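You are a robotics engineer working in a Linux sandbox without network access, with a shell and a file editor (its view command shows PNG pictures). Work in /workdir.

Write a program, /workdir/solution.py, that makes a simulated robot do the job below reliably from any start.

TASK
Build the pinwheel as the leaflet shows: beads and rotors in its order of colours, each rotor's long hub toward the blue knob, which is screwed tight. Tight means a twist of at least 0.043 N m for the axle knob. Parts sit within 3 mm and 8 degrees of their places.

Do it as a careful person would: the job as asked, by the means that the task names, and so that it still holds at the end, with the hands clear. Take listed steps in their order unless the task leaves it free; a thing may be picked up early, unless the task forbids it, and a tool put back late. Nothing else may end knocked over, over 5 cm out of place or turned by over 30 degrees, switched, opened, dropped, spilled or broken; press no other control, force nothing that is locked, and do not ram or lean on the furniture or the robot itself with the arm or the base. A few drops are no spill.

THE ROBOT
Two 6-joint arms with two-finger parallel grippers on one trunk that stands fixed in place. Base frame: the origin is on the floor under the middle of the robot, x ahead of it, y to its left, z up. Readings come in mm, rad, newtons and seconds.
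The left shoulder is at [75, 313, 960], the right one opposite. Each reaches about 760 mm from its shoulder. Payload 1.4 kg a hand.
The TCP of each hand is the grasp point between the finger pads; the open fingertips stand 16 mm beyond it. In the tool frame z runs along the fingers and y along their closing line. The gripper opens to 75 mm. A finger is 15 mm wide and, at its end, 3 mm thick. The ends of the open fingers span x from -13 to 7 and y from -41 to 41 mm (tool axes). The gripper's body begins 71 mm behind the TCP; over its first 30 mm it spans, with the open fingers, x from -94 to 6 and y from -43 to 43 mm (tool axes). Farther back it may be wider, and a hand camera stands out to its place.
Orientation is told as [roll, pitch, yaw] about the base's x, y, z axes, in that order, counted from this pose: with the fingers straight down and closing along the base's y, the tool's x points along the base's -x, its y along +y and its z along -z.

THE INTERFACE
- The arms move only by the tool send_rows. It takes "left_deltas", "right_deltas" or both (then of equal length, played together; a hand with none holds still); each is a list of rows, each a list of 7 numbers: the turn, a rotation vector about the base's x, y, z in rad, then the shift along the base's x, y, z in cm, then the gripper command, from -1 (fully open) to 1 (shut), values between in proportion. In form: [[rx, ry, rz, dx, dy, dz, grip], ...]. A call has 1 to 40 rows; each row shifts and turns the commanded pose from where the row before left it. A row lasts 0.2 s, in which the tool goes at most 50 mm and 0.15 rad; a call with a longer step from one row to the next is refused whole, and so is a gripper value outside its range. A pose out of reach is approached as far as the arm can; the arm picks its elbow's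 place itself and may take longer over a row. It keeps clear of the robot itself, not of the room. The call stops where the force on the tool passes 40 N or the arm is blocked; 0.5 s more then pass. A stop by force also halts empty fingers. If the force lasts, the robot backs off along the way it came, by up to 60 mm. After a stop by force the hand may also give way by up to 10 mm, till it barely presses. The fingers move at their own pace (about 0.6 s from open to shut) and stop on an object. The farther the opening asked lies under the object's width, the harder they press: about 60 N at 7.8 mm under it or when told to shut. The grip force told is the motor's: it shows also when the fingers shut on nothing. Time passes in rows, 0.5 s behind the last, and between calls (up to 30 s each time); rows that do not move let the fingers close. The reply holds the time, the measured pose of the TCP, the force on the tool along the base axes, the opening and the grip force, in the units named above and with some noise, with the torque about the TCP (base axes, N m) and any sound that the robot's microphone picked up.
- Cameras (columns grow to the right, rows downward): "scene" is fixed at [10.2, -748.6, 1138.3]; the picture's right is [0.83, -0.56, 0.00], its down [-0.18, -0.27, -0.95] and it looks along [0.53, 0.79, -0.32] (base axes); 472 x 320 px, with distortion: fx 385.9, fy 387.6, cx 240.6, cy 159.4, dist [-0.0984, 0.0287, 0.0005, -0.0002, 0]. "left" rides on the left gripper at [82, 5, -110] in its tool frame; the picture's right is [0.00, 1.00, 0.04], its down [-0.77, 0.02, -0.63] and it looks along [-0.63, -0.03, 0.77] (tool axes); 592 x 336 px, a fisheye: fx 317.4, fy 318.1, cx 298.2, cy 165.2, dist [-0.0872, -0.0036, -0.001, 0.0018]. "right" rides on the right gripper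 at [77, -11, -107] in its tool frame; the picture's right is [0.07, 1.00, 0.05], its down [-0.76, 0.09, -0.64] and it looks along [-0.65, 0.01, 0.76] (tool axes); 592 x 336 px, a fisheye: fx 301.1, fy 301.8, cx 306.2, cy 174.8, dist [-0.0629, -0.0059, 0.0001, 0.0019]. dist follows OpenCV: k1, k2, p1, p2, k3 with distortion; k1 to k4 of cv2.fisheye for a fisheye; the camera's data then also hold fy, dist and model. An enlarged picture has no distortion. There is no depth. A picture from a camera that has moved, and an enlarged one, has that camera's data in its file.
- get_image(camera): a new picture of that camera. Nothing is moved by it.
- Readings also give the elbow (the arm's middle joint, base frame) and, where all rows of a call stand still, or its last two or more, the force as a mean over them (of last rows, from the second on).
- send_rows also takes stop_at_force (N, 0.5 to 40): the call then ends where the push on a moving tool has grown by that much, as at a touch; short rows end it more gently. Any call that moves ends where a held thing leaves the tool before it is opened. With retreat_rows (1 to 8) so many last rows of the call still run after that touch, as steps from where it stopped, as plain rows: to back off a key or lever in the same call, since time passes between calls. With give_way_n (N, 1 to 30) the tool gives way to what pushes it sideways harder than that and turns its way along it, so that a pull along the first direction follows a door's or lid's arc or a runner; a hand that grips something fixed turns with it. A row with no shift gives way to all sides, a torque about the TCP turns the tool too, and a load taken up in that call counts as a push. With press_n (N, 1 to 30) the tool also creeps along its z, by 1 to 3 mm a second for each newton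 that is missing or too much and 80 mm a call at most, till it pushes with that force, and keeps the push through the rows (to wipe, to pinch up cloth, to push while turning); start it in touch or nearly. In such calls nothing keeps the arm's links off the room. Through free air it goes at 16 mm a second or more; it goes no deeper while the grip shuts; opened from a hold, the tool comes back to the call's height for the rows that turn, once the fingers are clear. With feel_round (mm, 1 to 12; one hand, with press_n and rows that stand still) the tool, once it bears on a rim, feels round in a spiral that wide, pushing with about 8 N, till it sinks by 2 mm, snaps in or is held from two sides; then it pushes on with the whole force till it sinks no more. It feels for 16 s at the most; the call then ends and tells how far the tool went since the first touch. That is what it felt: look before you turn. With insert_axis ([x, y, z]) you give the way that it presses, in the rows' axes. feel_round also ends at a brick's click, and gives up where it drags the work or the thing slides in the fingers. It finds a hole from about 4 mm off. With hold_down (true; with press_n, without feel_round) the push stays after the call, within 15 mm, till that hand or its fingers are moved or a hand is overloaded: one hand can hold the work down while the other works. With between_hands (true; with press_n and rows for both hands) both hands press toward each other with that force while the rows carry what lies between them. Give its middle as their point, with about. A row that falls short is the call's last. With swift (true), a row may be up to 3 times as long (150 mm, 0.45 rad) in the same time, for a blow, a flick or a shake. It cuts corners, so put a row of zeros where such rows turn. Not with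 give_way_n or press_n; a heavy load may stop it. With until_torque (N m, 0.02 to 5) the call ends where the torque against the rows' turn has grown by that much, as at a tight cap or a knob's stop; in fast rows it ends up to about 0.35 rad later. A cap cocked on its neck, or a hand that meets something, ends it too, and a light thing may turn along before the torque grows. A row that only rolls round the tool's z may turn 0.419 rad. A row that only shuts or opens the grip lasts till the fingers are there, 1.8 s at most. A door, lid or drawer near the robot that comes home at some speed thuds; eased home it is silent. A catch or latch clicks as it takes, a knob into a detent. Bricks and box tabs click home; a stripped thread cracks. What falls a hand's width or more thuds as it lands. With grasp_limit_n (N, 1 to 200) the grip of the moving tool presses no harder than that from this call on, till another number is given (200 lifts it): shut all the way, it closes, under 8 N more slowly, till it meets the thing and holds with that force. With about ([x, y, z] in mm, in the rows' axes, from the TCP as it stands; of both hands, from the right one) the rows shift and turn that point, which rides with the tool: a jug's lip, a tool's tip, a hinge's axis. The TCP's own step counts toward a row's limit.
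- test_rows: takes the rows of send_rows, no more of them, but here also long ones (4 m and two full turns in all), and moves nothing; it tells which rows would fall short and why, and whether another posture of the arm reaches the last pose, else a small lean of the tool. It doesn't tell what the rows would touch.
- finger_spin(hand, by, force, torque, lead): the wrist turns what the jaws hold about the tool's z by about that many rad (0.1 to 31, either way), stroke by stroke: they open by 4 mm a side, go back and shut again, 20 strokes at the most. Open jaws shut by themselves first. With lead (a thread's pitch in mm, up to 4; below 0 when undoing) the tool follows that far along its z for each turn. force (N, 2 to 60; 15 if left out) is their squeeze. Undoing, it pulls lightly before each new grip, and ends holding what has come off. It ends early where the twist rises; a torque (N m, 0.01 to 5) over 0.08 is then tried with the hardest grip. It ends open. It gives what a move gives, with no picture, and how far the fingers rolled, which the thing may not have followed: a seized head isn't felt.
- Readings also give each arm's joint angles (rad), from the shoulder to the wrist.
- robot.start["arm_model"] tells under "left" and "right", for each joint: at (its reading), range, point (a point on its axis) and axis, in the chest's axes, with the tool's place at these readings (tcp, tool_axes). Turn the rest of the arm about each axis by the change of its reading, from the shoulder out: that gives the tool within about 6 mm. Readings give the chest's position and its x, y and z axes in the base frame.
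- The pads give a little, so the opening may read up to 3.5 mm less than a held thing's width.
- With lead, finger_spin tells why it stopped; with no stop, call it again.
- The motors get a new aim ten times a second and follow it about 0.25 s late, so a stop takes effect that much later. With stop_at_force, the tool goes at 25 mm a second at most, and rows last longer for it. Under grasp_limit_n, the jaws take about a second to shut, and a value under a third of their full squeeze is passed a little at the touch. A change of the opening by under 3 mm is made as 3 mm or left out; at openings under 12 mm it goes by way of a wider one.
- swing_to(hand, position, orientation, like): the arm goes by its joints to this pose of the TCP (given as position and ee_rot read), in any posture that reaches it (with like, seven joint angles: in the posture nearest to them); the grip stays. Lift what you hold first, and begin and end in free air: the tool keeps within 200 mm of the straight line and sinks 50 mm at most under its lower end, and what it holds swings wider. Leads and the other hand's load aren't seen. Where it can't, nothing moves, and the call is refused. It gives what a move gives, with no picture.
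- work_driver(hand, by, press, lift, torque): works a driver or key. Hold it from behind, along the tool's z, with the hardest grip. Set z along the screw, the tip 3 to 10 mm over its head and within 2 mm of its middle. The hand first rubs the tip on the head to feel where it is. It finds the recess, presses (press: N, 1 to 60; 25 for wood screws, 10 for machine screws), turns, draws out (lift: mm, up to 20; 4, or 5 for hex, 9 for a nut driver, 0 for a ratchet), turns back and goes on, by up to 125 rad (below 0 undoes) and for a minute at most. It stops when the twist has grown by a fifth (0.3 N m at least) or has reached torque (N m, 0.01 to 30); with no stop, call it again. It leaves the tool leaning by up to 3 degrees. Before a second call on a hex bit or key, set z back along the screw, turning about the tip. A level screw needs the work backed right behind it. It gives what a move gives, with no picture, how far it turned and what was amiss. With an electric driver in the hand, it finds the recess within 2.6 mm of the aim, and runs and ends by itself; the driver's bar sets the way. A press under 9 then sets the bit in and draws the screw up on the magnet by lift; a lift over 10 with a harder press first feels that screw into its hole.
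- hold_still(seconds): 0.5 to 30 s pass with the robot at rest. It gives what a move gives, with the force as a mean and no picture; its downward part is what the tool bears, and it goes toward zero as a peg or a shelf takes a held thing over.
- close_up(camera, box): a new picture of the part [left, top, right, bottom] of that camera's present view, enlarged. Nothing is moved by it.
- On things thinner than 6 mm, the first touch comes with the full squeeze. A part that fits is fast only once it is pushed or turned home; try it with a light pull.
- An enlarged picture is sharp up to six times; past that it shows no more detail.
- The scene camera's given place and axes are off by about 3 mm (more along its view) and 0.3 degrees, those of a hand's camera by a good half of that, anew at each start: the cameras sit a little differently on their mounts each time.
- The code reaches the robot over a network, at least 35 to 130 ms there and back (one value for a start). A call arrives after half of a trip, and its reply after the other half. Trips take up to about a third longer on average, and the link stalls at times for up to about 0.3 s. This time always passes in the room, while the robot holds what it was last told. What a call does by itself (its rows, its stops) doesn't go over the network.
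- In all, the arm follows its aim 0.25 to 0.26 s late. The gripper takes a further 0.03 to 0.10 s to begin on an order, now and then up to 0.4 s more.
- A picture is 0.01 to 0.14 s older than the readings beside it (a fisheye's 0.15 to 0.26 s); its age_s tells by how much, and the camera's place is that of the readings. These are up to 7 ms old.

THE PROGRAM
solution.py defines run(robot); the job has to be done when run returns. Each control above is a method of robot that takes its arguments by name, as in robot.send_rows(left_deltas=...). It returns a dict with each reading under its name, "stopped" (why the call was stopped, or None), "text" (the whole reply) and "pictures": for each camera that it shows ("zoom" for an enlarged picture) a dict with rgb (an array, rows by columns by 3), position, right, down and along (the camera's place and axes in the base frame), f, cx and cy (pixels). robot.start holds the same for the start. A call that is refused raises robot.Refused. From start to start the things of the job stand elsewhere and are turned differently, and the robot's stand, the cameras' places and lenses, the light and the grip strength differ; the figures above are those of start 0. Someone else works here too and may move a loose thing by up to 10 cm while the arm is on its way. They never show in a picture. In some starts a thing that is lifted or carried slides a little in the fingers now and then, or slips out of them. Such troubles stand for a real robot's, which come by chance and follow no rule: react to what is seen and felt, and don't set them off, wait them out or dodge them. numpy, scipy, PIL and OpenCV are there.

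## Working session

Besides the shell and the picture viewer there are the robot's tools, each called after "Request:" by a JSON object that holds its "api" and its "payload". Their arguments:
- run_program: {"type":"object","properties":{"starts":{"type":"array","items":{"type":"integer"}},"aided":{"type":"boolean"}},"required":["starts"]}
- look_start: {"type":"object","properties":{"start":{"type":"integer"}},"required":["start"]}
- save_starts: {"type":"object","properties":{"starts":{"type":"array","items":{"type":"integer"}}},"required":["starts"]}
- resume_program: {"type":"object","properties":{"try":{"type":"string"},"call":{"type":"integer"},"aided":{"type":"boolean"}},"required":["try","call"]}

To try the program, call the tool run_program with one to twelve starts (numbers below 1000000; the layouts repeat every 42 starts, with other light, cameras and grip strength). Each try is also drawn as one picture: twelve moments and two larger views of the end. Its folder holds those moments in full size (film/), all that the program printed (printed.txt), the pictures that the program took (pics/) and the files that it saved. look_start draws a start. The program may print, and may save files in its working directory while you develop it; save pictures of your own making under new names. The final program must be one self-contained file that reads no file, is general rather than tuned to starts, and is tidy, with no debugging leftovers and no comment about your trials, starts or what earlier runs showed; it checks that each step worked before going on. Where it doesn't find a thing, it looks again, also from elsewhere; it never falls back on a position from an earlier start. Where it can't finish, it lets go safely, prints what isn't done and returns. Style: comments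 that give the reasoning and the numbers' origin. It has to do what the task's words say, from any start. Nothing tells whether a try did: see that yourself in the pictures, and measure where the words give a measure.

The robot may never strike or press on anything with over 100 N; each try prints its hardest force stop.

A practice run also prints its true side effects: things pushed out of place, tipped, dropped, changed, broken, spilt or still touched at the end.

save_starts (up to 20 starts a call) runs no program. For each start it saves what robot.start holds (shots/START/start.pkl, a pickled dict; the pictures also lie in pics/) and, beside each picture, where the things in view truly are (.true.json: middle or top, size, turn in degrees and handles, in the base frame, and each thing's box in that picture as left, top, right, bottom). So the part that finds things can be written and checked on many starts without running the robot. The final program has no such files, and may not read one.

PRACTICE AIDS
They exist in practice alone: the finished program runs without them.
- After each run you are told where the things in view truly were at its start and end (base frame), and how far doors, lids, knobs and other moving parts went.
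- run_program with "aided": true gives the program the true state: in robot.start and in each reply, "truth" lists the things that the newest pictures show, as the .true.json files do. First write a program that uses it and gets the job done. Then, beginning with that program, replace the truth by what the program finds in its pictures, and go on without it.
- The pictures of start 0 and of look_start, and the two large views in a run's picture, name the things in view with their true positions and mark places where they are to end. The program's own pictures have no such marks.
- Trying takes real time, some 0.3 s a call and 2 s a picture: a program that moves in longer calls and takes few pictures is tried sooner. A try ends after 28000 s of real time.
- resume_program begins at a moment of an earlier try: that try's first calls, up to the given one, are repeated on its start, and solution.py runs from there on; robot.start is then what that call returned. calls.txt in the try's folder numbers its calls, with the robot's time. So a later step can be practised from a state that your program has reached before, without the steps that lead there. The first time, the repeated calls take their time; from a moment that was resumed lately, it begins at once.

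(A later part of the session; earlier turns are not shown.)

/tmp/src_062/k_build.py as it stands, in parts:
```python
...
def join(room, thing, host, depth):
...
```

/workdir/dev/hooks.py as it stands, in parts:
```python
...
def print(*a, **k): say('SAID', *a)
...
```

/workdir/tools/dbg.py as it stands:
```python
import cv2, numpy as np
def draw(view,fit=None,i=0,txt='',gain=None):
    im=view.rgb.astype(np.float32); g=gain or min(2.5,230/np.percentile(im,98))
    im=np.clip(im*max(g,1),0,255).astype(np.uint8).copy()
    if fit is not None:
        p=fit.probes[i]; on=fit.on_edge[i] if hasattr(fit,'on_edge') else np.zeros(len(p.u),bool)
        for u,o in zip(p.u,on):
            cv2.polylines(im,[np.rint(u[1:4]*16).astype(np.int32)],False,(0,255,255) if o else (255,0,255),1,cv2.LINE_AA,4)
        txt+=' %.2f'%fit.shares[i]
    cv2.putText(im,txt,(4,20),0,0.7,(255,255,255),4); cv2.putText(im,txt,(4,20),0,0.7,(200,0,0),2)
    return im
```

View /workdir/runs/064_start22/film.png

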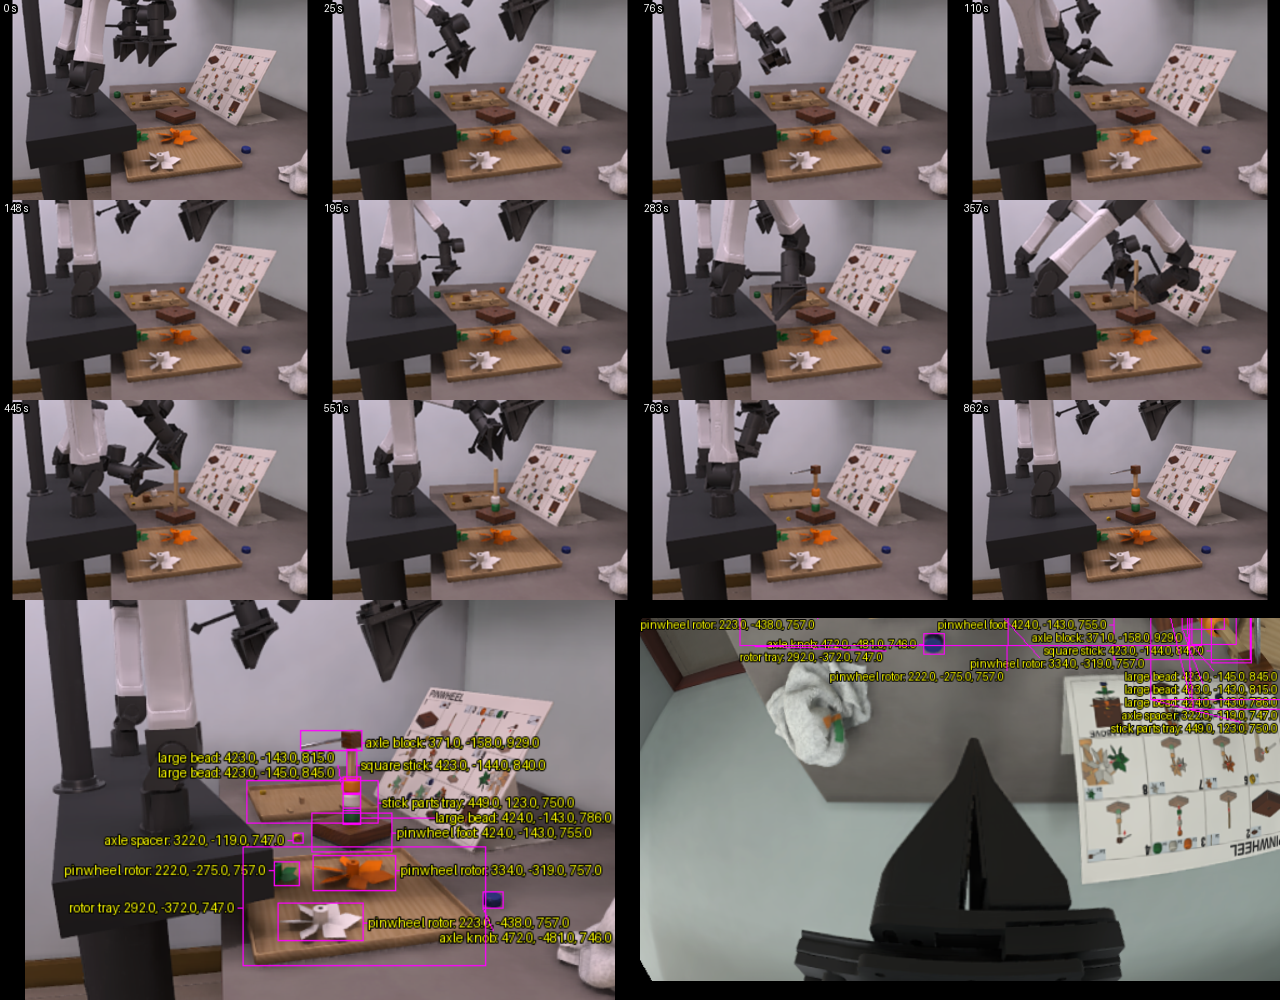

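View /workdir/runs/064_start30/film.png

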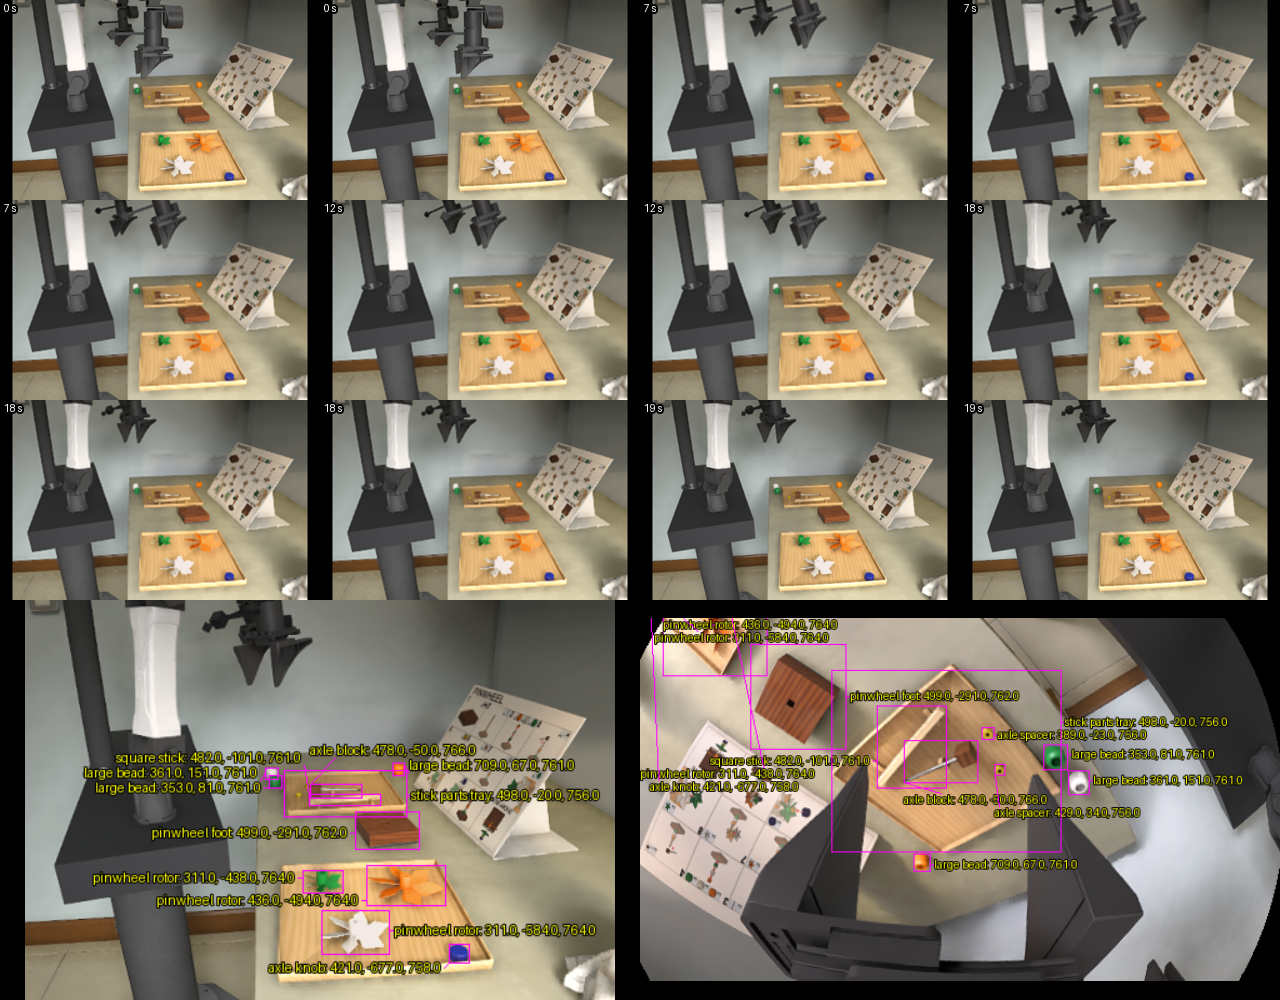

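```bash
cd /workdir && ls runs/064_start22/pics/*.png | tail -32 | xargs -n1 basename | tr '\n' ' '; echo; ls runs/064_start23/pics/*.png | tail -12 | xargs -n1 basename | tr '\n' ' '; echo; grep -v send_rows runs/064_start23/calls.txt | tail -14; tail -25 runs/064_start23/calls.txt | tr '\n' ';'; echo; cat tools/mont.py; cat dev/hooks.py dev/full.py; ls dev tools
```

```text
349_zoom.png 359_zoom.png 360_zoom.png 362_zoom.png 363_zoom.png 370_zoom.png 371_zoom.png 386_zoom.png 388_zoom.png 390_zoom.png 400_right.png 403_right.png 405_right.png 407_right.png 409_right.png 411_zoom.png 413_right.png 415_right.png 417_right.png 419_right.png 422_right.png 424_right.png 426_right.png 429_left.png 431_left.png 433_left.png 435_left.png 437_left.png 439_left.png 442_left.png 444_zoom.png 446_zoom.png 
617_zoom.png 619_zoom.png 629_zoom.png 630_zoom.png 632_zoom.png 633_zoom.png 634_zoom.png 635_zoom.png 643_zoom.png 644_zoom.png 647_zoom.png 648_zoom.png 
553 1178.6 s close_up
559 1192.4 s close_up
561 1195.9 s close_up
563 1203.6 s close_up
572 1229.2 s close_up
573 1229.8 s close_up
575 1233.2 s close_up
576 1233.8 s close_up
577 1234.7 s close_up
578 1235.2 s close_up
586 1243.1 s close_up
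587 1243.6 s close_up
590 1256.1 s close_up
591 1256.6 s close_up
677 1622.7 s send_rows;678 1633.1 s send_rows;679 1636.2 s send_rows;680 1637.2 s send_rows;681 1639.2 s send_rows;682 1642.0 s send_rows;683 1648.8 s send_rows;684 1651.1 s send_rows;685 1654.1 s send_rows;686 1658.5 s send_rows;687 1659.6 s send_rows;688 1662.2 s send_rows;689 1666.0 s send_rows;690 1668.6 s send_rows;691 1670.9 s send_rows;692 1673.9 s send_rows;693 1678.2 s send_rows;694 1679.2 s send_rows;695 1681.6 s send_rows;696 1685.4 s send_rows;697 1688.0 s send_rows;698 1690.5 s send_rows;699 1702.2 s send_rows;700 1703.2 s send_rows;701 1708.8 s send_rows;
import sys
from PIL import Image, ImageDraw
def mont(files,out,cols=3,scale=1.0,label=True):
    ims=[Image.open(f).convert('RGB') if isinstance(f,str) else Image.fromarray(f) for f in files]
    ims=[i.resize((int(i.width*scale),int(i.height*scale)),Image.LANCZOS) for i in ims]
    w=max(i.width for i in ims);h=max(i.height for i in ims)
    rows=(len(ims)+cols-1)//cols
    M=Image.new('RGB',(w*min(cols,len(ims)),h*rows))
    for k,i in enumerate(ims):
        if label and isinstance(files[k],str):
            ImageDraw.Draw(i).text((2,2),files[k].split('/')[-1],fill=(255,0,255))
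        M.paste(i,((k%cols)*w,(k//cols)*h))
    M.save(out)
if __name__=='__main__':
    mont(sys.argv[4:],sys.argv[1],int(sys.argv[2]),float(sys.argv[3]))
# ================= dev hooks (not in the final program)
import pickle, time, traceback
np.set_printoptions(precision=1, suppress=True, linewidth=220)
T0 = time.time(); COUNT = [0]; NOW = [0.0]; VERB = [False]; SAVED = []; TRUTH = {}; DRAW = [True]
def say(*a):
    s = ' '.join(['[%3d %4.0f]' % (COUNT[0], NOW[0])] + [str(x) for x in a]); open('log.txt', 'a').write(s + '\n')
    if a[0] in ('DONE', 'SAID'): _print(s, flush=True)
_print = print
def print(*a, **k): say('SAID', *a)
def print_exc():
    t = traceback.format_exc(); say(t); say('SAID', t.strip().split('\n')[-1])
class Spy:
    def __init__(s, r): s.r = r; s.start = r.start; s.Refused = r.Refused; s.note(r.start)
    def note(s, r):
        NOW[0] = r.get('time_s', NOW[0]); s.last = r
        if 'truth' in r: TRUTH['now'] = r['truth']; TRUTH.setdefault('start', r['truth'])
    def __getattr__(s, n):
        def f(**k):
            r = getattr(s.r, n)(**k); COUNT[0] += 1; s.note(r)
            if r.get('stopped'): say('STOPPED', r['stopped'][:75])
            for l in r['text'].split('\n'):
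                if l and n == 'send_rows' and not l.startswith(('time_s', 'left_', 'right_', 'chest', 'left joints', 'right joints', 'stopped in', 'stops so far')): say('TEXT', l[:150])
            return r
        return f
def overlay(view, fit=None, i=0, txt=''):
    im = view.rgb.astype(np.float32); im = np.clip(im * np.clip(230 / np.percentile(im, 98), 1, 2.5), 0, 255).astype(np.uint8).copy()
    for fit in (fit if isinstance(fit, list) else [fit] if fit else []):
        p = fit.probes[i]; on = fit.on_edge[i] if hasattr(fit, 'on_edge') else np.zeros(len(p.u), bool)
        for u, o in zip(p.u, on):
            cv2.polylines(im, [np.rint(u[1:4] * 16).astype(np.int32)], False, (0, 255, 255) if o else (255, 0, 255), 1, cv2.LINE_AA, 4)
        txt += ' %.2f' % fit.shares[i]
    cv2.putText(im, txt, (4, 22), 0, 0.75, (255, 255, 255), 5); cv2.putText(im, txt, (4, 22), 0, 0.75, (200, 0, 0), 2)
    return im
def show(name, im): cv2.imwrite(name + '.jpg', im[..., ::-1], [cv2.IMWRITE_JPEG_QUALITY, 90])
_picture = Arm.picture
def picture(self, *a, **k):
    v = _picture(self, *a, **k); v.n = COUNT[0]; v.truth = TRUTH.get('now'); v.width = self.width; v.fits = {}; w = copy.copy(v); w.rgb = w.image = None; SAVED.append(w); return v
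Arm.picture = picture
_fit = Thing.fit
def fit_(self, views, *a, _fit=_fit, **k):
    d, DRAW[0] = DRAW[0], False; f = _fit(self, views, *a, **k); DRAW[0] = d
    if d and isinstance(self, Stick) and abs(self.pose.inv()(f.pose.p)[2]) > 5: say('  stick along', self.pose.inv()(f.pose.p), f.share)
    if VERB[0]: say('    fit', self, [v.n for v in views], f.x[:3], f.x[3:6] / DEG, (np.array(f.shares) * 100).round().astype(int))
    if DRAW[0]:
        for i, v in enumerate(views):
            show('f%04d_%s' % (v.n, type(self).__name__), overlay(v, f, i, '%d %s' % (v.n, self)))
            v.__dict__.setdefault('fits', {})[str(self)] = (f.pose.R, f.pose.p, f.share)
    return f
Thing.fit = fit_
_sseen = Stick.is_seen
def sseen(*a):
    d, DRAW[0] = DRAW[0], False; r = _sseen(*a); DRAW[0] = d
    if not r and Thing.is_seen(*a): say('  stick fits better farther on')
    return r
Stick.is_seen = sseen
def dump(room, extra=None):
    out = []
    for v in SAVED:
        out.append(dict(n=v.n, side=v.arm.side, R=v.pose.R, p=v.pose.p, screens=v.screens, truth=v.truth, read=v.read, slack=v.slack,
                        width=v.width, fits=getattr(v, 'fits', {}), tag=getattr(v, 'tag', '')))
    pickle.dump(dict(views=out, scale=Thing.scale, table=room.table, things=[(str(t), t.pose.R, t.pose.p) for t in room.things],
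                     arms={a.side: (a.base.R, a.base.p, a.mount.R, a.mount.p, a.offset) for a in room.arms}, extra=extra, wrench=WRENCH), open('log.pkl', 'wb'))
def pp(pose): return '%s z%s' % (pose.p, (pose.z * 100).round())
def dd(a, b): d = a.step_to(b); return '%s %s' % (d[:3], d[3:] / DEG)

import io, base64, zlib
class _P(pickle.Pickler):
    def persistent_id(s, o):
        if isinstance(o, type) and globals().get(o.__name__) is o and o.__module__ == Pose.__module__: return o.__name__
        if isinstance(o, Spy): return 'robot'
        if isinstance(o, np.ndarray) and o.size > 100000: return 'big'
def checkpoint(name, state):
    b = io.BytesIO(); _P(b).dump((state, Thing.scale, COUNT[0], TRUTH)); open('cp_%s.bin' % name, 'wb').write(zlib.compress(b.getvalue())); say('CHECKPOINT', name)
def restore(robot, blob):
    class U(pickle.Unpickler):
        def persistent_load(s, n): return robot if n == 'robot' else None if n == 'big' else globals()[n]
    state, Thing.scale, COUNT[0], t = U(io.BytesIO(zlib.decompress(blob))).load(); TRUTH.update(t); return state
BLOB = None
WRENCH = []
_send = Arm.send
def send(self, aims, **o):
    r = _send(self, aims, **o); l = self.robot.last
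    WRENCH.append((COUNT[0], self.side, bool(r), self.aim.copy(), self.read.copy(), np.r_[l[self.side + '_wrist_force'], l[self.side + '_moment']])); return r
Arm.send = send
def torques(read, w):
    P = links(read + 1e-4 * np.eye(7, 6, -1))[3]; J = P[0].step_to(P[1:]) / 1e-4 * [1e-3, 1e-3, 1e-3, 1, 1, 1]; return J @ w
def tr(*names): return [(t['name'][-5:], t['centre'], t['yaw'], t['tilt']) for t in TRUTH.get('now', []) if any(n in t['name'] for n in names) and t['centre'][2] > 0]
_pick = pick
def pick(*a):
    r = _pick(*a); arm = r[0]; g = arm.grasp.inv(); say('picked', arm.held, arm.side, g.p, g.z, 'w', arm.width, round(arm.held.width, 1), 'cost %.1f' % a[2].to(a[3])); return r
_gl = Joint.glance
def gl(s): r = _gl(s); say('  glance', r, 'believed', s.goal.inv()(s.thing.pose.p)); return r
Joint.glance = gl
_mn = Joint.mouth_now
def mn(s): r = _mn(s); say('  deep', (r @ s.spin).inv()(s.thing.pose.p), 'believed', s.goal.inv()(s.thing.pose.p)); return r
Joint.mouth_now = mn
_da = Screwing.drawn_along
def da(s, b): r = _da(s, b); say('  drawn', r); return r
Screwing.drawn_along = da
_me = Joint.measure
def me(s):
    h, g = s.host.mouth(), s.arm.grasp; _me(s); say('  measured host', dd(h, s.host.mouth()), 'grasp', dd(g, s.arm.grasp))
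Joint.measure = me
_in = Joint.inspect
_se = Joint.seek
def se(s, eye, *a):
    r = _se(s, eye, *a)
    if not r or eye is not s.arm: say('  seek', eye.side, r and s.goal.inv()(r.pose.p))
    return r
Joint.seek = se
def ins(s, depth, *a): r = _in(s, depth, *a); say('  inspected', s.thing, '%.1f' % s.depth, s.goal.inv()(s.thing.pose.p), 'want %.1f' % depth); return r
Joint.inspect = ins
_cr = Arm.creep
def cr(s, *a):
    if len(a[1]) > 30: say('     stir')
    return _cr(s, *a)
Arm.creep = cr
_le = Arm.lean; PUSH = []
def le(s, tool, point, force):
    r = _le(s, tool, point, force); PUSH.append('%d:%.1f' % (round(norm(force)), s.pose(point)[2] % 100))
    if not norm(force): say('  push', ' '.join(PUSH)); PUSH.clear()
    return r
Arm.lean = le
_ro = Threading.rock
def ro(s): say('     rock'); _ro(s)
Threading.rock = ro
_re = Screwing.resistance
def re_(s, a, d): r = _re(s, a, d); say('  resistance %d at %d d %.1f' % (1000 * r, a / DEG, d)); return r
Screwing.resistance = re_
_tu = Screwing.turn
def tu(s, a, b, d, *k, **o):
    r = _tu(s, a, b, d, *k, **o)
    if o and (r or s.twist > 0.05) or k[0] == 0.3: say('  stroke %d %d d %.1f M %d w %.1f' % (a / DEG, s.angle / DEG, d, 1000 * s.arm.moment @ s.goal.z, s.arm.width))
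    return r
Screwing.turn = tu
_fo = Arm.follow
def fo(s, *a, **k):
    had = s.bias.any(); r = _fo(s, *a, **k)
    if had and not s.bias.any(): say('  resync', s.side, (WRENCH[-1][3] - WRENCH[-1][4]) * 1000)
    return r
Arm.follow = fo
_fp = find_part
def find_part(room, arm, thing, flat):
    n = COUNT[0]; r = _fp(room, arm, thing, flat)
    if not r or COUNT[0] - n > 5: say('find', thing, r, COUNT[0] - n, thing.pose.p)
    return r
FIRST, LAST = 0, 11
_survey, _mount, _steps, _run, _build = survey, mount, steps, run, build; ST = []
def survey(room): DRAW[0] = True; say('calibrated %.4f' % Thing.scale); _survey(room)
def steps(room):
    ST[:] = _steps(room); say([s[0].colour for s in ST]); return ST[:LAST]
def mount(room, *a): checkpoint('s%d' % (len(room.built) - 1), (room, list(ST))); _mount(room, *a)
_fa = find_again
def find_again(room, thing): was = thing.pose; _fa(room, thing); say('found again', thing, pp(thing.pose), 'was', pp(was))
def build(room):
    ROOM.append(room)
    try:
        if not BLOB: return _build(room)
        old, ST[:] = restore(room.left.robot, BLOB); room.__dict__.update(old.__dict__); DRAW[0] = True
        while len(room.built) <= LAST: mount(room, *ST[len(room.built) - 1])
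    except Exception: say(traceback.format_exc()); raise
ROOM = []
def run(robot):
    robot = Spy(robot); DRAW[0] = False
    if BLOB: Room.__init__ = lambda s, r: setattr(s, 'left', type('A', (), dict(robot=r)))
    try: _run(robot)
    except Exception: print_exc()
    say('real %d s, cpu %d s' % (time.time() - T0, time.process_time())); dump(ROOM[0])
dev:
aid.py
e0.py
e1.py
e2.py
e3.py
e4.py
e5.py
e6.py
e7.py
e8.py
e9.py
full.py
hooks.py
j1.py
j2.py
k91.py
knob2.py
p1.py
p2.py
rep.py
s1.py

tools:
build.py
cal1.py
cal2.py
cal3.py
cal4.py
cal5.py
calq.py
cam.py
dbg.py
dry.py
dryall.sh
ed.py
glance.py
kin.py
lib.py
mont.py
pick.sh
plot.py
rank.py
raw.py
sel.py
seq.py
stat.py
truth.py
views.py
```

```bash
cd /workdir && cat tools/dry.py tools/lib.py; ls shots | tr '\n' ' '; nproc
```

```text
"""kinematic dry run of the planners"""
exec(open('/workdir/tools/lib.py').read())
import traceback
def layout(n, seed=0):
    T=[]
    for c in ('scene','left','right'):
        j=json.load(open(f'/workdir/shots/{n}/pics/000_{c}.true.json'))
        for t in (j if isinstance(j,list) else j['things']):
            if not any(t['name']==o['name'] and norm(np.subtract(t['centre'],o['centre']))<8 for o in T): T.append(t)
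    for f in glob.glob(f'/workdir/runs/0[34]*_start{n}/log.pkl'):
        L=pickle.load(open(f,'rb'))
        for v in L.get('views',[]):
            for t in v.get('truth') or []:
                if sum(t['name']==o['name'] for o in T)<{'large bead':3,'pinwheel rotor':3,'axle spacer':2}.get(t['name'],1) and not any(t['name']==o['name'] and norm(np.subtract(t['centre'],o['centre']))<8 for o in T): T.append(t)
    room=Room(Fake(n)); Thing.scale=1.0
    f=[t for t in T if t['name']=='pinwheel foot'][0]
    foot=Foot(Pose(rot(Z,f['yaw']*DEG),[*f['centre'][:2],f['foot_top_z'][1]])); room.table=foot.pose.p[2]-Foot.height
    room.built=[foot]; room.things=[foot]+truth_things(room,foot,T)
    if not room.all(Leaflet):
        a,b=room.all(Tray); d=unit((a.pose.p-b.pose.p)*np.sign(a.pose.p[1]-b.pose.p[1])); R=rot(Z,heading(d)-np.pi/2)
        room.things.append(Leaflet(Pose(R,[*foot.pose.p[:2],room.table])@Pose(p=(175,20,0))))
    for b,c in zip(room.all(Bead),('green','white','orange')): b.colour=c
    if seed:
        r=np.random.default_rng(seed*100+n); mid=Pose(p=foot.pose.p*[1,1,0])
        to=np.array([r.uniform(380,600),r.uniform(-165,95),0])
        M=Pose(rot(Z,r.uniform(-6,6)*DEG),mid.p+0.6*(to-mid.p))@mid.inv()
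        for t in room.things: t.pose=M@t.pose
        foot.pose=foot.pose@Pose(rot(Z,r.uniform(0,np.pi/2)))
        for a in room.arms: a.set_errors(r.normal(size=17)*Calibration.ARM*0.8)
    return room
LOG=[]
def _send(self,aims,**o):
    self.read=self.aim=np.clip(aims[-1],LOW,HIGH); self.bias=0*self.bias
    self.width=self.opening if self.opening>0 else NEXT[0].width-1
    self.moment=-0.2*self.pose.z*(self.opening==0)
    if self.held: self.held.pose=self.pose@self.grasp
    if 'until_torque' in o: return 'torque'
Arm.send=_send; LAG*=0; PLAY*=0
Seating.push=lambda s,depth,most: s.arm.slide(s.tool(depth)) or True
NEXT=[None]; _pick=pick
def pick(room,thing,a,b):
    NEXT[0]=thing; r=_pick(room,thing,a,b); LOG.append('%s%.1f'%(r[0].side[0],a.to(b))); return r
class FV:
    screens=[]
    def amended(s,*a): return s
def _picture(self,around=None,margin=6):
    v=FV(); v.screens=[]; v.pose=self.pose@self.mount; return v
Arm.picture=_picture
class FF: pass
def _fit(self,views,spread,wobble=0.0,**k):
    f=FF(); f.score=1; f.count=50; f.pose=self.pose; f.share=1; f.shares=[1]*len(views); f.shifts=[np.zeros(3)]*len(views); f.x=np.zeros(9); f.spread=np.zeros(9); f.views=views; return f
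Stick.fit=Thing.fit=_fit; Stick.is_seen=Turned.is_seen=Thing.is_seen
def _engage(self):
    self.measure(); self.run_up(3); a=self.arc(); LOG.append('arc %d %d'%(a[0]/DEG,a[1]/DEG)); return 0.0
Screwing.engage=_engage
def steps_of(room):
    foot, stick, block, knob = (room.all(kind)[0] for kind in (Foot, Stick, Block, Knob))
    beads=room.all(Bead); rotors=sorted(room.all(Rotor),key=lambda r:-r.span); first,last=room.all(Spacer)
    steps = [(stick, foot, STICK_DEPTH)]+[(bead, stick, Stick.height - STICK_DEPTH - i * Bead.height) for i, bead in enumerate(beads)]+[(block, stick, BLOCK_DEPTH)]
    depth = Block.shaft
    for thing in first, *rotors, last:
        steps += [(thing, block, depth)]; depth -= thing.height
    return steps + [(knob, block, KNOB_DEPTH)]
_r=Room.route
def _route(self,arm,goal,margin):
    try: return _r(self,arm,goal,margin)
    except NoWay:
        w=[f.name for f in traceback.extract_stack()][-5:-1]
        if 'go_to_first' in w: LOG.append('x')
        else: print('NOWAY',w,arm.side,(arm.q/DEG).round(),(goal/DEG).round(),self.gauge(arm)(np.array([arm.q,goal])).round(),'other',(self.other(arm).q/DEG).round())
        raise
Room.route=_route
def find_again(room,thing): LOG.append('AGAIN')
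def feet_in_sight(*a): return []
def dry(n,seed=0,verbose=False):
    RANDOM.bit_generator.state=np.random.default_rng(seed).bit_generator.state; room=layout(n,seed); LOG.clear(); t0=time.time()
    try:
        room.unknown=[room.layer(35)]
        for a in room.arms: a.rest[0]=a.outward * np.clip((room.elbow_room(a) - 420) / 330, 0, 0.3); a.read=a.aim=a.rest.copy()
        for thing,host,depth in steps_of(room):
            LOG.append('|'+str(thing).split()[1][:3])
            mount(room,thing,host,depth)
            if isinstance(thing,Block): thing.pose=thing.pose.nudged(RANDOM.normal([0,0,0,0,3*DEG,0],[1.5,1.5,1,0,0.5*DEG,1*DEG]))
        room.rest(); r='ok'
    except Trouble as e:
        r='FAIL %s'%e
        if verbose: traceback.print_exc()
    print(n,seed,room.things[0].pose.p[:2].round(),r,'%ds'%(time.time()-t0),' '.join(LOG),flush=True); return room
if __name__=='__main__' and len(sys.argv)>1 and sys.argv[0].endswith('dry.py'):
    for a in sys.argv[1:]: dry(*map(int,a.split(':')))
import sys,glob,pickle,time,os,json
sys.path.insert(0,'/workdir/tools')
for _f in sorted(glob.glob('/workdir/src/*.py')): exec(compile(open(_f).read(),_f,'exec'))
from mont import mont
from dbg import draw
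np.set_printoptions(precision=2,suppress=True,linewidth=200)
class Fake:
    def __init__(s,n): s.start=pickle.load(open(f'/workdir/shots/{n}/start.pkl','rb'))
from PIL import Image
def load(run,start=None):
    d=f'/workdir/runs/{run}'; L=pickle.load(open(d+'/log.pkl','rb')); V=[]
    R=Fake(0); R.start=L['start'] if 'start' in L else Fake(int(run.split('start')[1])).start
    room=Room(R); Thing.scale=L['scale']; room.table=L['table']
    for a in room.arms:
        x=L['arms'][a.side]; a.base=Pose(*x[:2]); a.mount=Pose(*x[2:4]); a.offset=x[4]
    F=sorted([f for f in glob.glob(d+'/pics/*.png') if '/000_' not in f],key=lambda f:int(os.path.basename(f).split('_')[0]))
    if len(F)!=len(L['views']): print('pictures',len(F),'views',len(L['views']))
    for e,f in zip(L['views'],F[-len(L['views']):]):
        f=[f]
        j=json.load(open(f[0][:-3]+'json')); j['rgb']=np.array(Image.open(f[0]).convert('RGB')); v=View(j)
        v.__dict__.update(e); v.pose=Pose(e['R'],e['p']); v.arm=getattr(room,e['side']); V.append(v)
    return room,V,L
TRUTH={}
exec(open('/workdir/dev/aid.py').read().split('def gather')[0])
def scene(run):
    """room (foot only), views, true things"""
    room,V,L=load(run); foot=Foot(Pose(*L['things'][0][1:])); room.things=[foot]
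    seen={}
    for v in V:
        for t in v.truth or []: seen[(t['name'],tuple(np.round(np.array(t['centre'])/10)))]=t
    T=[]
    for t in seen.values():
        if not any(t['name']==o['name'] and norm(np.subtract(t['centre'],o['centre']))<8 for o in T): T.append(t)
    return room,V,truth_things(room,foot,T)
RUNS=['039_start0', '039_start2', '039_start7', '040_start3', '040_start6', '040_start9', '040_start10', '040_start16', '040_start17', '040_start19']
def rgb_of(c):
    g=c[...,0]-(c[...,1]-c[...,2])/3; im=np.exp(np.stack([g+c[...,1],g,g-c[...,2]],-1))-12
    return np.ascontiguousarray(np.clip(im,0,255).astype(np.uint8)[::-1,::-1])
import io,zlib
def load_cp(run,name='s0'):
    class U(pickle.Unpickler):
        def persistent_load(s,n): return None if n in('robot','big') else globals()[n]
    state,Thing.scale,n,t=U(io.BytesIO(zlib.decompress(open(f'/workdir/runs/{run}/cp_{name}.bin','rb').read()))).load(); return state[0]
def view_of(run,room,call,side):
    """the picture taken by that call (play unknown)"""
    d=f'/workdir/runs/{run}'; calls=[l for l in open(d+'/calls.txt') if l.split()[0].rstrip(':').isdigit()]
    pics=[int(l.split()[0].rstrip(':')) for l in calls if 'close_up' in l or 'get_image' in l]
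    F=sorted([f for f in glob.glob(d+'/pics/*.png') if '/000_' not in f],key=lambda f:int(os.path.basename(f).split('_')[0]))
    f=F[pics.index(call)]; j=json.load(open(f[:-3]+'json')); j['rgb']=np.array(Image.open(f).convert('RGB')); v=View(j)
    a=getattr(room,side)
    v.arm,v.slack,v.n=a,np.zeros(6),call; v.read=joints_for(a.stand.inv()@v.told@a.told_mount.inv()); a.place(v); return v
exec('def overlay'+open('/workdir/dev/hooks.py').read().split('def overlay')[1].split('def show')[0])
0 1 10 11 12 13 14 15 16 17 18 19 2 3 4 5 6 7 8 9 2
```

```bash
cd /workdir && P=runs/064_start22/pics; python tools/mont.py /tmp/m1.png 3 0.7 $P/386_zoom.png $P/388_zoom.png $P/390_zoom.png $P/411_zoom.png $P/444_zoom.png $P/446_zoom.png; P=runs/064_start23/pics; python tools/mont.py /tmp/m2.png 3 0.7 $P/629_zoom.png $P/632_zoom.png $P/634_zoom.png $P/643_zoom.png $P/647_zoom.png $P/648_zoom.png; sed -n 588,680p runs/064_start23/calls.txt | awk '{printf "%s:%s ", $1,$2}'; cat dev/rep.py; cat dev/aid.py
```

```text
588:1252.6 589:1255.6 590:1256.1 591:1256.6 592:1259.4 593:1263.4 594:1264.4 595:1271.2 596:1273.8 597:1281.6 598:1282.6 599:1289.0 600:1291.7 601:1298.8 602:1299.8 603:1306.2 604:1308.0 605:1317.8 606:1318.8 607:1325.3 608:1327.8 609:1336.6 610:1337.6 611:1344.1 612:1345.9 613:1354.6 614:1355.6 615:1362.0 616:1363.9 617:1371.7 618:1372.7 619:1379.2 620:1381.0 621:1389.6 622:1390.6 623:1397.2 624:1399.0 625:1406.9 626:1407.9 627:1414.5 628:1416.3 629:1424.5 630:1425.5 631:1431.9 632:1433.7 633:1440.8 634:1441.8 635:1448.2 636:1450.5 637:1458.3 638:1459.3 639:1465.7 640:1468.1 641:1475.1 642:1476.1 643:1482.5 644:1484.9 645:1492.7 646:1493.7 647:1500.1 648:1502.5 649:1512.9 650:1514.0 651:1520.3 652:1522.9 653:1532.7 654:1533.7 655:1540.1 656:1542.5 657:1551.1 658:1554.1 659:1555.1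 660:1557.1 661:1559.9 662:1566.7 663:1569.2 664:1577.1 665:1580.1 666:1581.1 667:1583.2 668:1586.0 669:1592.8 670:1594.6 671:1605.2 672:1608.3 673:1609.3 674:1611.3 675:1614.1 676:1620.9 677:1622.7 678:1633.1 679:1636.2 680:1637.2 REPS = 8
_rock = Threading.rock
def rock(s): say('     rock'); _rock(s)
Threading.rock = rock
_po = Threading.put_on
def po(s, depth):
    for _ in range(REPS):
        s.enter(1.2, s.go_on); say('  ok', tr('foot')); s.stand_off()
    _po(s, depth)
Threading.put_on = po
def truth_things(room, foot, T=None):
    """things from the truth, moved into the calibrated frame (roughly)"""
    T = T or TRUTH['all']; f = [t for t in T if t['name'] == 'pinwheel foot'][0]
    F = Pose(rot(Z, f['yaw'] * DEG), [*f['centre'][:2], f['foot_top_z'][1]])
    M = foot.pose @ squared_with(F, foot.pose).inv(); out = []
    for t in T:
        if 'yaw' not in t: continue
        P = M @ Pose(rot(Z, t['yaw'] * DEG), [*t['centre'][:2], t['foot_top_z'][0]]); n = t['name']; o = None
        if n == 'large bead': o = Bead(P)
        if n == 'axle spacer': o = Spacer(P)
        if n == 'axle knob': o = Knob(P)
        if n == 'pinwheel rotor':
            s = t['size'][0]; o = Rotor(P, 'green' if s < 90 else 'white' if s < 120 else 'orange'); o.span = s / 2
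        if n == 'square stick':
            P = M @ Pose(rot(Z, t['yaw'] * DEG) @ rot(X, t['tilt'] * DEG), t['centre']); o = Stick(P.shifted(-P.z * Stick.height * Thing.scale / 2))
        if n == 'axle block':
            P = P @ Pose(rot(Z, -np.pi / 2)); o = Block(P.shifted(-P.x * 51.3 * Thing.scale))
        if 'tray' in n: o = (StickTray if 'stick' in n else Tray)(P @ Pose(rot(Z, np.pi / 2))); o.span = t['size'][0] / 2
        if 'leaflet' in n: o = Leaflet(P @ Pose(rot(Z, np.pi / 2), (0, -96.5, 0)))
        if o: out.append(o)
    return out
class Box(Thing):
    def bodies(self):
        a, b, h = self.size
        if 'tray' in self.name:
            return [corners((-a/2, -b/2, 0), (a/2, b/2, 5)) / self.scale] + [corners((a/2 - 7, -a/2, 0), (a/2, a/2, h)) @ rot(Z, k * np.pi / 2) / self.scale for k in range(4)]
        return [np.array([(x, y, z) for x in (-210, 210) for y, z in ((-97, 0), (97, 0), (30, 265), (45, 265))]) / self.scale]
def gather():
    seen = {}
    for T in [TRUTH['start']] + [v.truth for v in SAVED]:
        for t in T or []:
            for k in [k for k in seen if k[0] == t['name'] and norm(np.array(k[1]) - t['centre']) < 8]: del seen[k]
            seen[(t['name'], tuple(t['centre']))] = t
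    TRUTH['all'] = list(seen.values())
_add = Calibration.add
def add(self, view, pose):
    before = dd(self.foot.pose, squared_with(pose, self.foot.pose)); _add(self, view, pose)
    if VERB[0]: say('cal', view.arm.side, (view.read / DEG).round(), before)
Calibration.add = add
def cal_report(c):
    m = c.misfit(c.x); x = c.x * c.PRIOR
    say('cal n', len(m), 'rms', m.std(0).round(2), 'max %.1f' % np.abs(m).max(), 'scale %.4f' % Thing.scale, 'foot', c.foot.pose.p)
    if VERB[0]: say('L', x[:3], x[3:6] * 1e3, x[6:9], x[9:17] * 1e3); say('R', x[17:20], x[20:23] * 1e3, x[23:26], x[26:34] * 1e3)
```

View /tmp/m1.png

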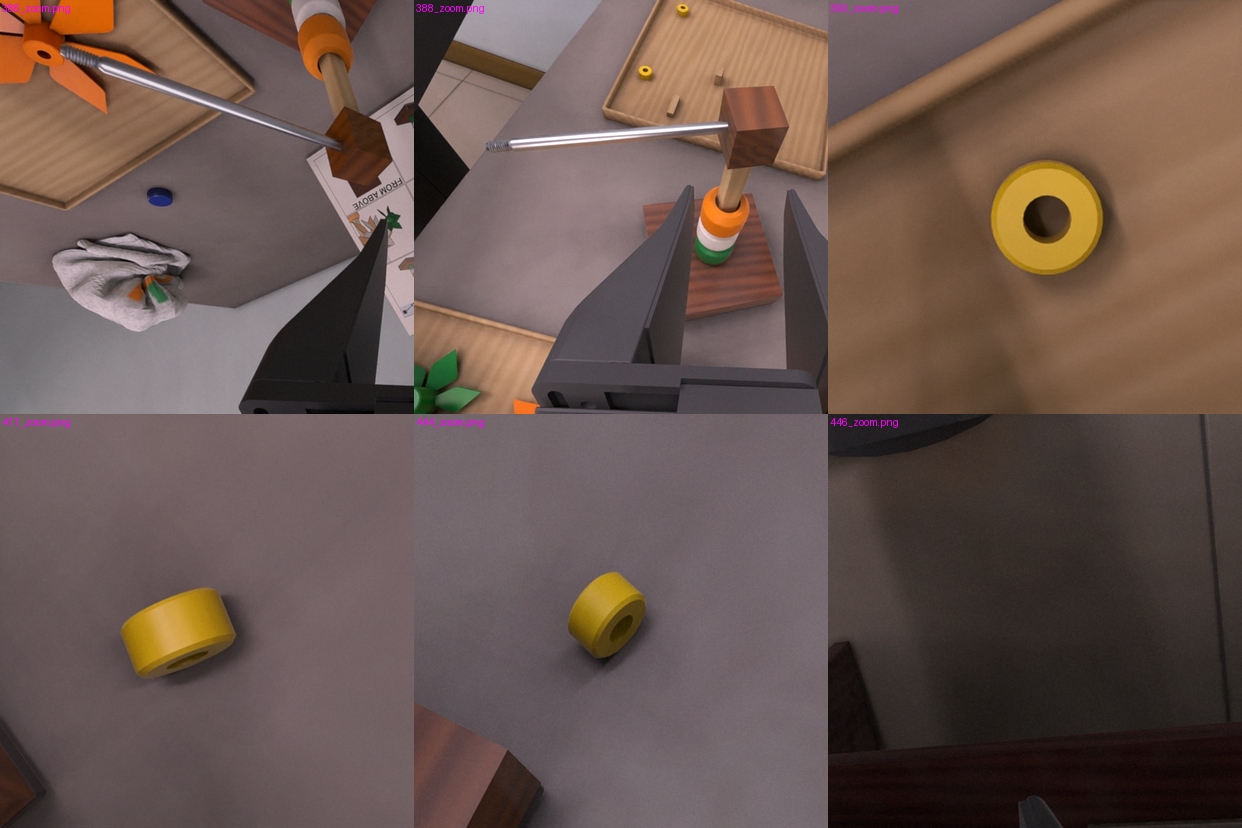

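Request:
{"api": "save_starts", "payload": {"starts": [20,21,22,23,24,25,26,27,28,29,30,31]}}

```text
shots/20: start.pkl, pics/000_scene.true.json, pics/000_right.true.json, pics/000_left.true.json
shots/21: start.pkl, pics/000_scene.true.json, pics/000_right.true.json, pics/000_left.true.json
shots/22: start.pkl, pics/000_scene.true.json, pics/000_right.true.json, pics/000_left.true.json
shots/23: start.pkl, pics/000_scene.true.json, pics/000_right.true.json, pics/000_left.true.json
shots/24: start.pkl, pics/000_scene.true.json, pics/000_right.true.json, pics/000_left.true.json
shots/25: start.pkl, pics/000_scene.true.json, pics/000_right.true.json, pics/000_left.true.json
shots/26: start.pkl, pics/000_scene.true.json, pics/000_right.true.json, pics/000_left.true.json
shots/27: start.pkl, pics/000_scene.true.json, pics/000_right.true.json, pics/000_left.true.json
shots/28: start.pkl, pics/000_scene.true.json, pics/000_right.true.json, pics/000_left.true.json
shots/29: start.pkl, pics/000_scene.true.json, pics/000_right.true.json, pics/000_left.true.json
shots/30: start.pkl, pics/000_scene.true.json, pics/000_right.true.json, pics/000_left.true.json
shots/31: start.pkl, pics/000_scene.true.json, pics/000_right.true.json, pics/000_left.true.json
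```

```bash
cd /workdir && grep -v send_rows runs/064_start23/calls.txt | tail -60 | awk '{printf "%s:%s ", $1,substr($4,1,1)}'; cat runs/064_start23/printed.txt
```

```text
420:c 421:c 427:c 429:c 431:c 440:c 441:c 443:c 444:c 451:c 452:c 454:c 455:c 461:c 463:c 465:c 478:c 479:c 481:c 482:c 489:c 490:c 492:c 493:c 499:c 501:c 503:c 514:c 515:c 517:c 518:c 525:c 526:c 528:c 529:c 531:c 532:c 534:c 535:c 538:c 539:c 541:c 542:c 549:c 550:c 552:c 553:c 559:c 561:c 563:c 572:c 573:c 575:c 576:c 577:c 578:c 586:c 587:c 590:c 591:c the yellow spacer isn't where it was; starting that step afresh
the blue knob slipped out of the fingers; starting that step afresh
The pinwheel isn't finished: the right arm was stopped: stopped in row 1 (right hand): the held thing left the tool; the commanded pose is now the measured one. Fitted so far: wooden stick, green bead, white bead, orange bead, brown block, yellow spacer, orange rotor, white rotor, green rotor, yellow spacer; all other parts are still to be fitted.
```

View /workdir/runs/064_start23/film.png

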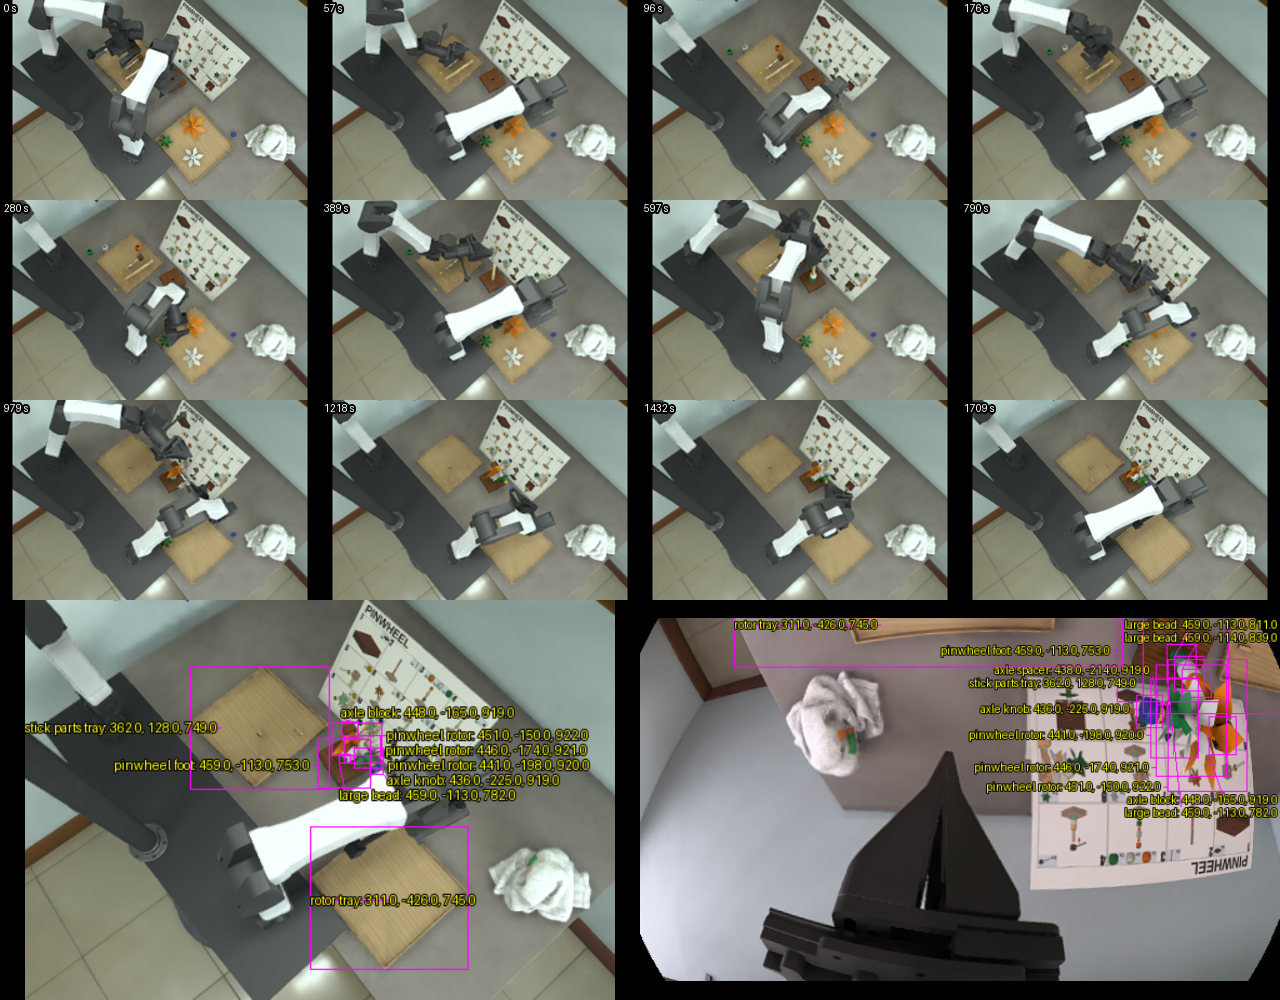

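```bash
cd /workdir && cp solution.py /tmp/final_064.py && cp -r src /tmp/src_064 && cat > solution.py <<'EOF'
def run(robot):
    print("\n".join(l for l in robot.start["text"].split("\n") if not l.startswith(("left", "chest"))))
    robot.get_image(camera="right"); robot.get_image(camera="left"); robot.get_image(camera="scene")
    r = robot.hold_still(seconds=1)
    print("\n".join(l for l in r["text"].split("\n") if not l.startswith(("left", "chest"))))
EOF
```

```text
(no output)
```

Request:
{"api": "resume_program", "payload": {"try": "064_start23", "call": 698}}

```text
start 23: the program ran to its end; ended at 1693 s after 4 calls; force stops 0; side effects: pinwheel knob is still touched; picture: runs/066_start23/film.png
truly, at the start (base frame, mm): pinwheel foot middle [459.0, -113.0, 753.0], turned -101.0 degrees; square stick middle [368.0, 51.0, 754.0], turned 85.0 degrees; axle block middle [370.0, 102.0, 759.0], turned -88.0 degrees; pinwheel rotor middle [365.0, -363.0, 755.0], turned -10.0 degrees; large bead middle [451.0, 162.0, 757.0], turned 87.0 degrees; pinwheel rotor middle [258.0, -469.0, 755.0], turned 22.0 degrees; large bead middle [315.0, 285.0, 752.0], turned -54.0 degrees; pinwheel rotor middle [214.0, -326.0, 756.0], turned 127.0 degrees; large bead middle [235.0, 324.0, 752.0], turned 35.0 degrees; axle spacer middle [202.0, 53.0, 742.0], turned 46.0 degrees; axle spacer middle [286.0, 111.0, 747.0], turned 174.0 degrees; axle knob middle [486.0, -525.0, 745.0], turned -45.0 degrees; stick parts tray middle [362.0, 128.0, 749.0], turned -88.0 degrees; rotor tray middle [311.0, -426.0, 745.0], turned -92.0 degrees; pinwheel leaflet middle [634.0, -124.0, 871.0], turned -91.0 degrees
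truly, at the end (base frame, mm): pinwheel foot middle [459.0, -113.0, 753.0], turned -101.0 degrees; square stick middle [460.0, -114.0, 834.0], turned 79.0 degrees; axle block middle [451.0, -165.0, 920.0], turned -11.0 degrees; pinwheel rotor middle [454.0, -149.0, 923.0], turned 169.0 degrees; large bead middle [460.0, -114.0, 839.0], turned 37.0 degrees; pinwheel rotor middle [449.0, -173.0, 922.0], turned -13.0 degrees; large bead middle [459.0, -114.0, 811.0], turned 22.0 degrees; pinwheel rotor middle [444.0, -197.0, 921.0], turned 166.0 degrees; large bead middle [459.0, -114.0, 782.0], turned -83.0 degrees; axle spacer middle [441.0, -214.0, 920.0], turned 169.0 degrees; axle knob middle [439.0, -225.0, 920.0], turned 116.0 degrees; pinwheel leaflet middle [634.0, -124.0, 871.0], turned -91.0 degrees; rotor tray middle [311.0, -426.0, 745.0], turned -92.0 degrees; stick parts tray middle [362.0, 128.0, 749.0], turned -88.0 degrees
time_s: 1690.5
right_position: [430.8, -229.2, 923.4]
right_ee_rot: [1.527, 0.209, -0.711]
right_wrist_force: [-0.8, 0.7, -0.2]
right_mean force: [0.24, 0.17, -0.61]
right_moment: [-0.04, -0.07, 0.01]
right_gripper_width: 23.9
right_grip_force: 10.4
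right_joint angles: [-0.278, 0.627, 0.0, 2.517, -1.471, 0.426, 1.688]
right_elbow: [228.1, -347.9, 1173.9]
right joints allow a turn about the tool's z of: [0.349, -2.793]
time_s: 1692.5
right_position: [430.8, -229.2, 923.4]
right_ee_rot: [1.527, 0.209, -0.711]
right_wrist_force: [-0.9, 1.2, -0.3]
right_mean force: [-0.48, 0.61, 0.02]
right_moment: [-0.07, -0.03, -0.05]
right_gripper_width: 23.9
right_grip_force: 10.8
right_joint angles: [-0.278, 0.627, 0.0, 2.517, -1.471, 0.426, 1.688]
right_elbow: [228.1, -347.9, 1173.9]
```

Request:
{"api": "resume_program", "payload": {"try": "064_start23", "call": 699}}

```text
start 23: the program ran to its end; ended at 1704 s after 4 calls; force stops 0; side effects: pinwheel knob is still touched; picture: runs/067_start23/film.png
truly, at the start (base frame, mm): pinwheel foot middle [459.0, -113.0, 753.0], turned -101.0 degrees; square stick middle [368.0, 51.0, 754.0], turned 85.0 degrees; axle block middle [370.0, 102.0, 759.0], turned -88.0 degrees; pinwheel rotor middle [365.0, -363.0, 755.0], turned -10.0 degrees; large bead middle [451.0, 162.0, 757.0], turned 87.0 degrees; pinwheel rotor middle [258.0, -469.0, 755.0], turned 22.0 degrees; large bead middle [315.0, 285.0, 752.0], turned -54.0 degrees; pinwheel rotor middle [214.0, -326.0, 756.0], turned 127.0 degrees; large bead middle [235.0, 324.0, 752.0], turned 35.0 degrees; axle spacer middle [202.0, 53.0, 742.0], turned 46.0 degrees; axle spacer middle [286.0, 111.0, 747.0], turned 174.0 degrees; axle knob middle [486.0, -525.0, 745.0], turned -45.0 degrees; stick parts tray middle [362.0, 128.0, 749.0], turned -88.0 degrees; rotor tray middle [311.0, -426.0, 745.0], turned -92.0 degrees; pinwheel leaflet middle [634.0, -124.0, 871.0], turned -91.0 degrees
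truly, at the end (base frame, mm): pinwheel foot middle [459.0, -113.0, 753.0], turned -101.0 degrees; square stick middle [458.0, -114.0, 834.0], turned 78.0 degrees; axle block middle [447.0, -164.0, 916.0], turned -12.0 degrees; pinwheel rotor middle [451.0, -149.0, 920.0], turned 168.0 degrees; large bead middle [459.0, -114.0, 839.0], turned 37.0 degrees; pinwheel rotor middle [446.0, -173.0, 917.0], turned -17.0 degrees; large bead middle [459.0, -113.0, 811.0], turned 23.0 degrees; pinwheel rotor middle [441.0, -197.0, 914.0], turned 160.0 degrees; large bead middle [459.0, -113.0, 782.0], turned -83.0 degrees; axle knob middle [435.0, -224.0, 911.0], turned 89.0 degrees; pinwheel leaflet middle [634.0, -124.0, 871.0], turned -91.0 degrees; rotor tray middle [311.0, -426.0, 745.0], turned -92.0 degrees; stick parts tray middle [362.0, 128.0, 749.0], turned -88.0 degrees
time_s: 1702.2
right_position: [440.7, -228.4, 936.5]
right_ee_rot: [-0.602, 1.091, -2.327]
right_wrist_force: [-0.1, -1.7, 1.3]
right_moment: [-0.11, 0.01, 0.02]
right_gripper_width: 4.6
right_grip_force: 2.0
right_joint angles: [-0.267, 0.663, 0.0, 1.73, 1.14, 0.426, 1.433]
right_elbow: [236.0, -347.9, 1168.0]
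right joints allow a turn about the tool's z of: [0.524, -3.665]
stopped in row 32 (right hand): the held thing left the tool; the commanded pose is now the measured one
time_s: 1704.1
right_position: [441.2, -228.7, 937.1]
right_ee_rot: [-0.608, 1.093, -2.332]
right_wrist_force: [-1.5, -0.6, 2.0]
right_mean force: [-1.22, -0.66, 2.16]
right_moment: [-0.09, 0.02, 0.01]
right_gripper_width: 0.0
right_grip_force: 41.0
right_joint angles: [-0.269, 0.663, 0.0, 1.728, 1.141, 0.422, 1.433]
right_elbow: [236.0, -347.9, 1168.0]
```

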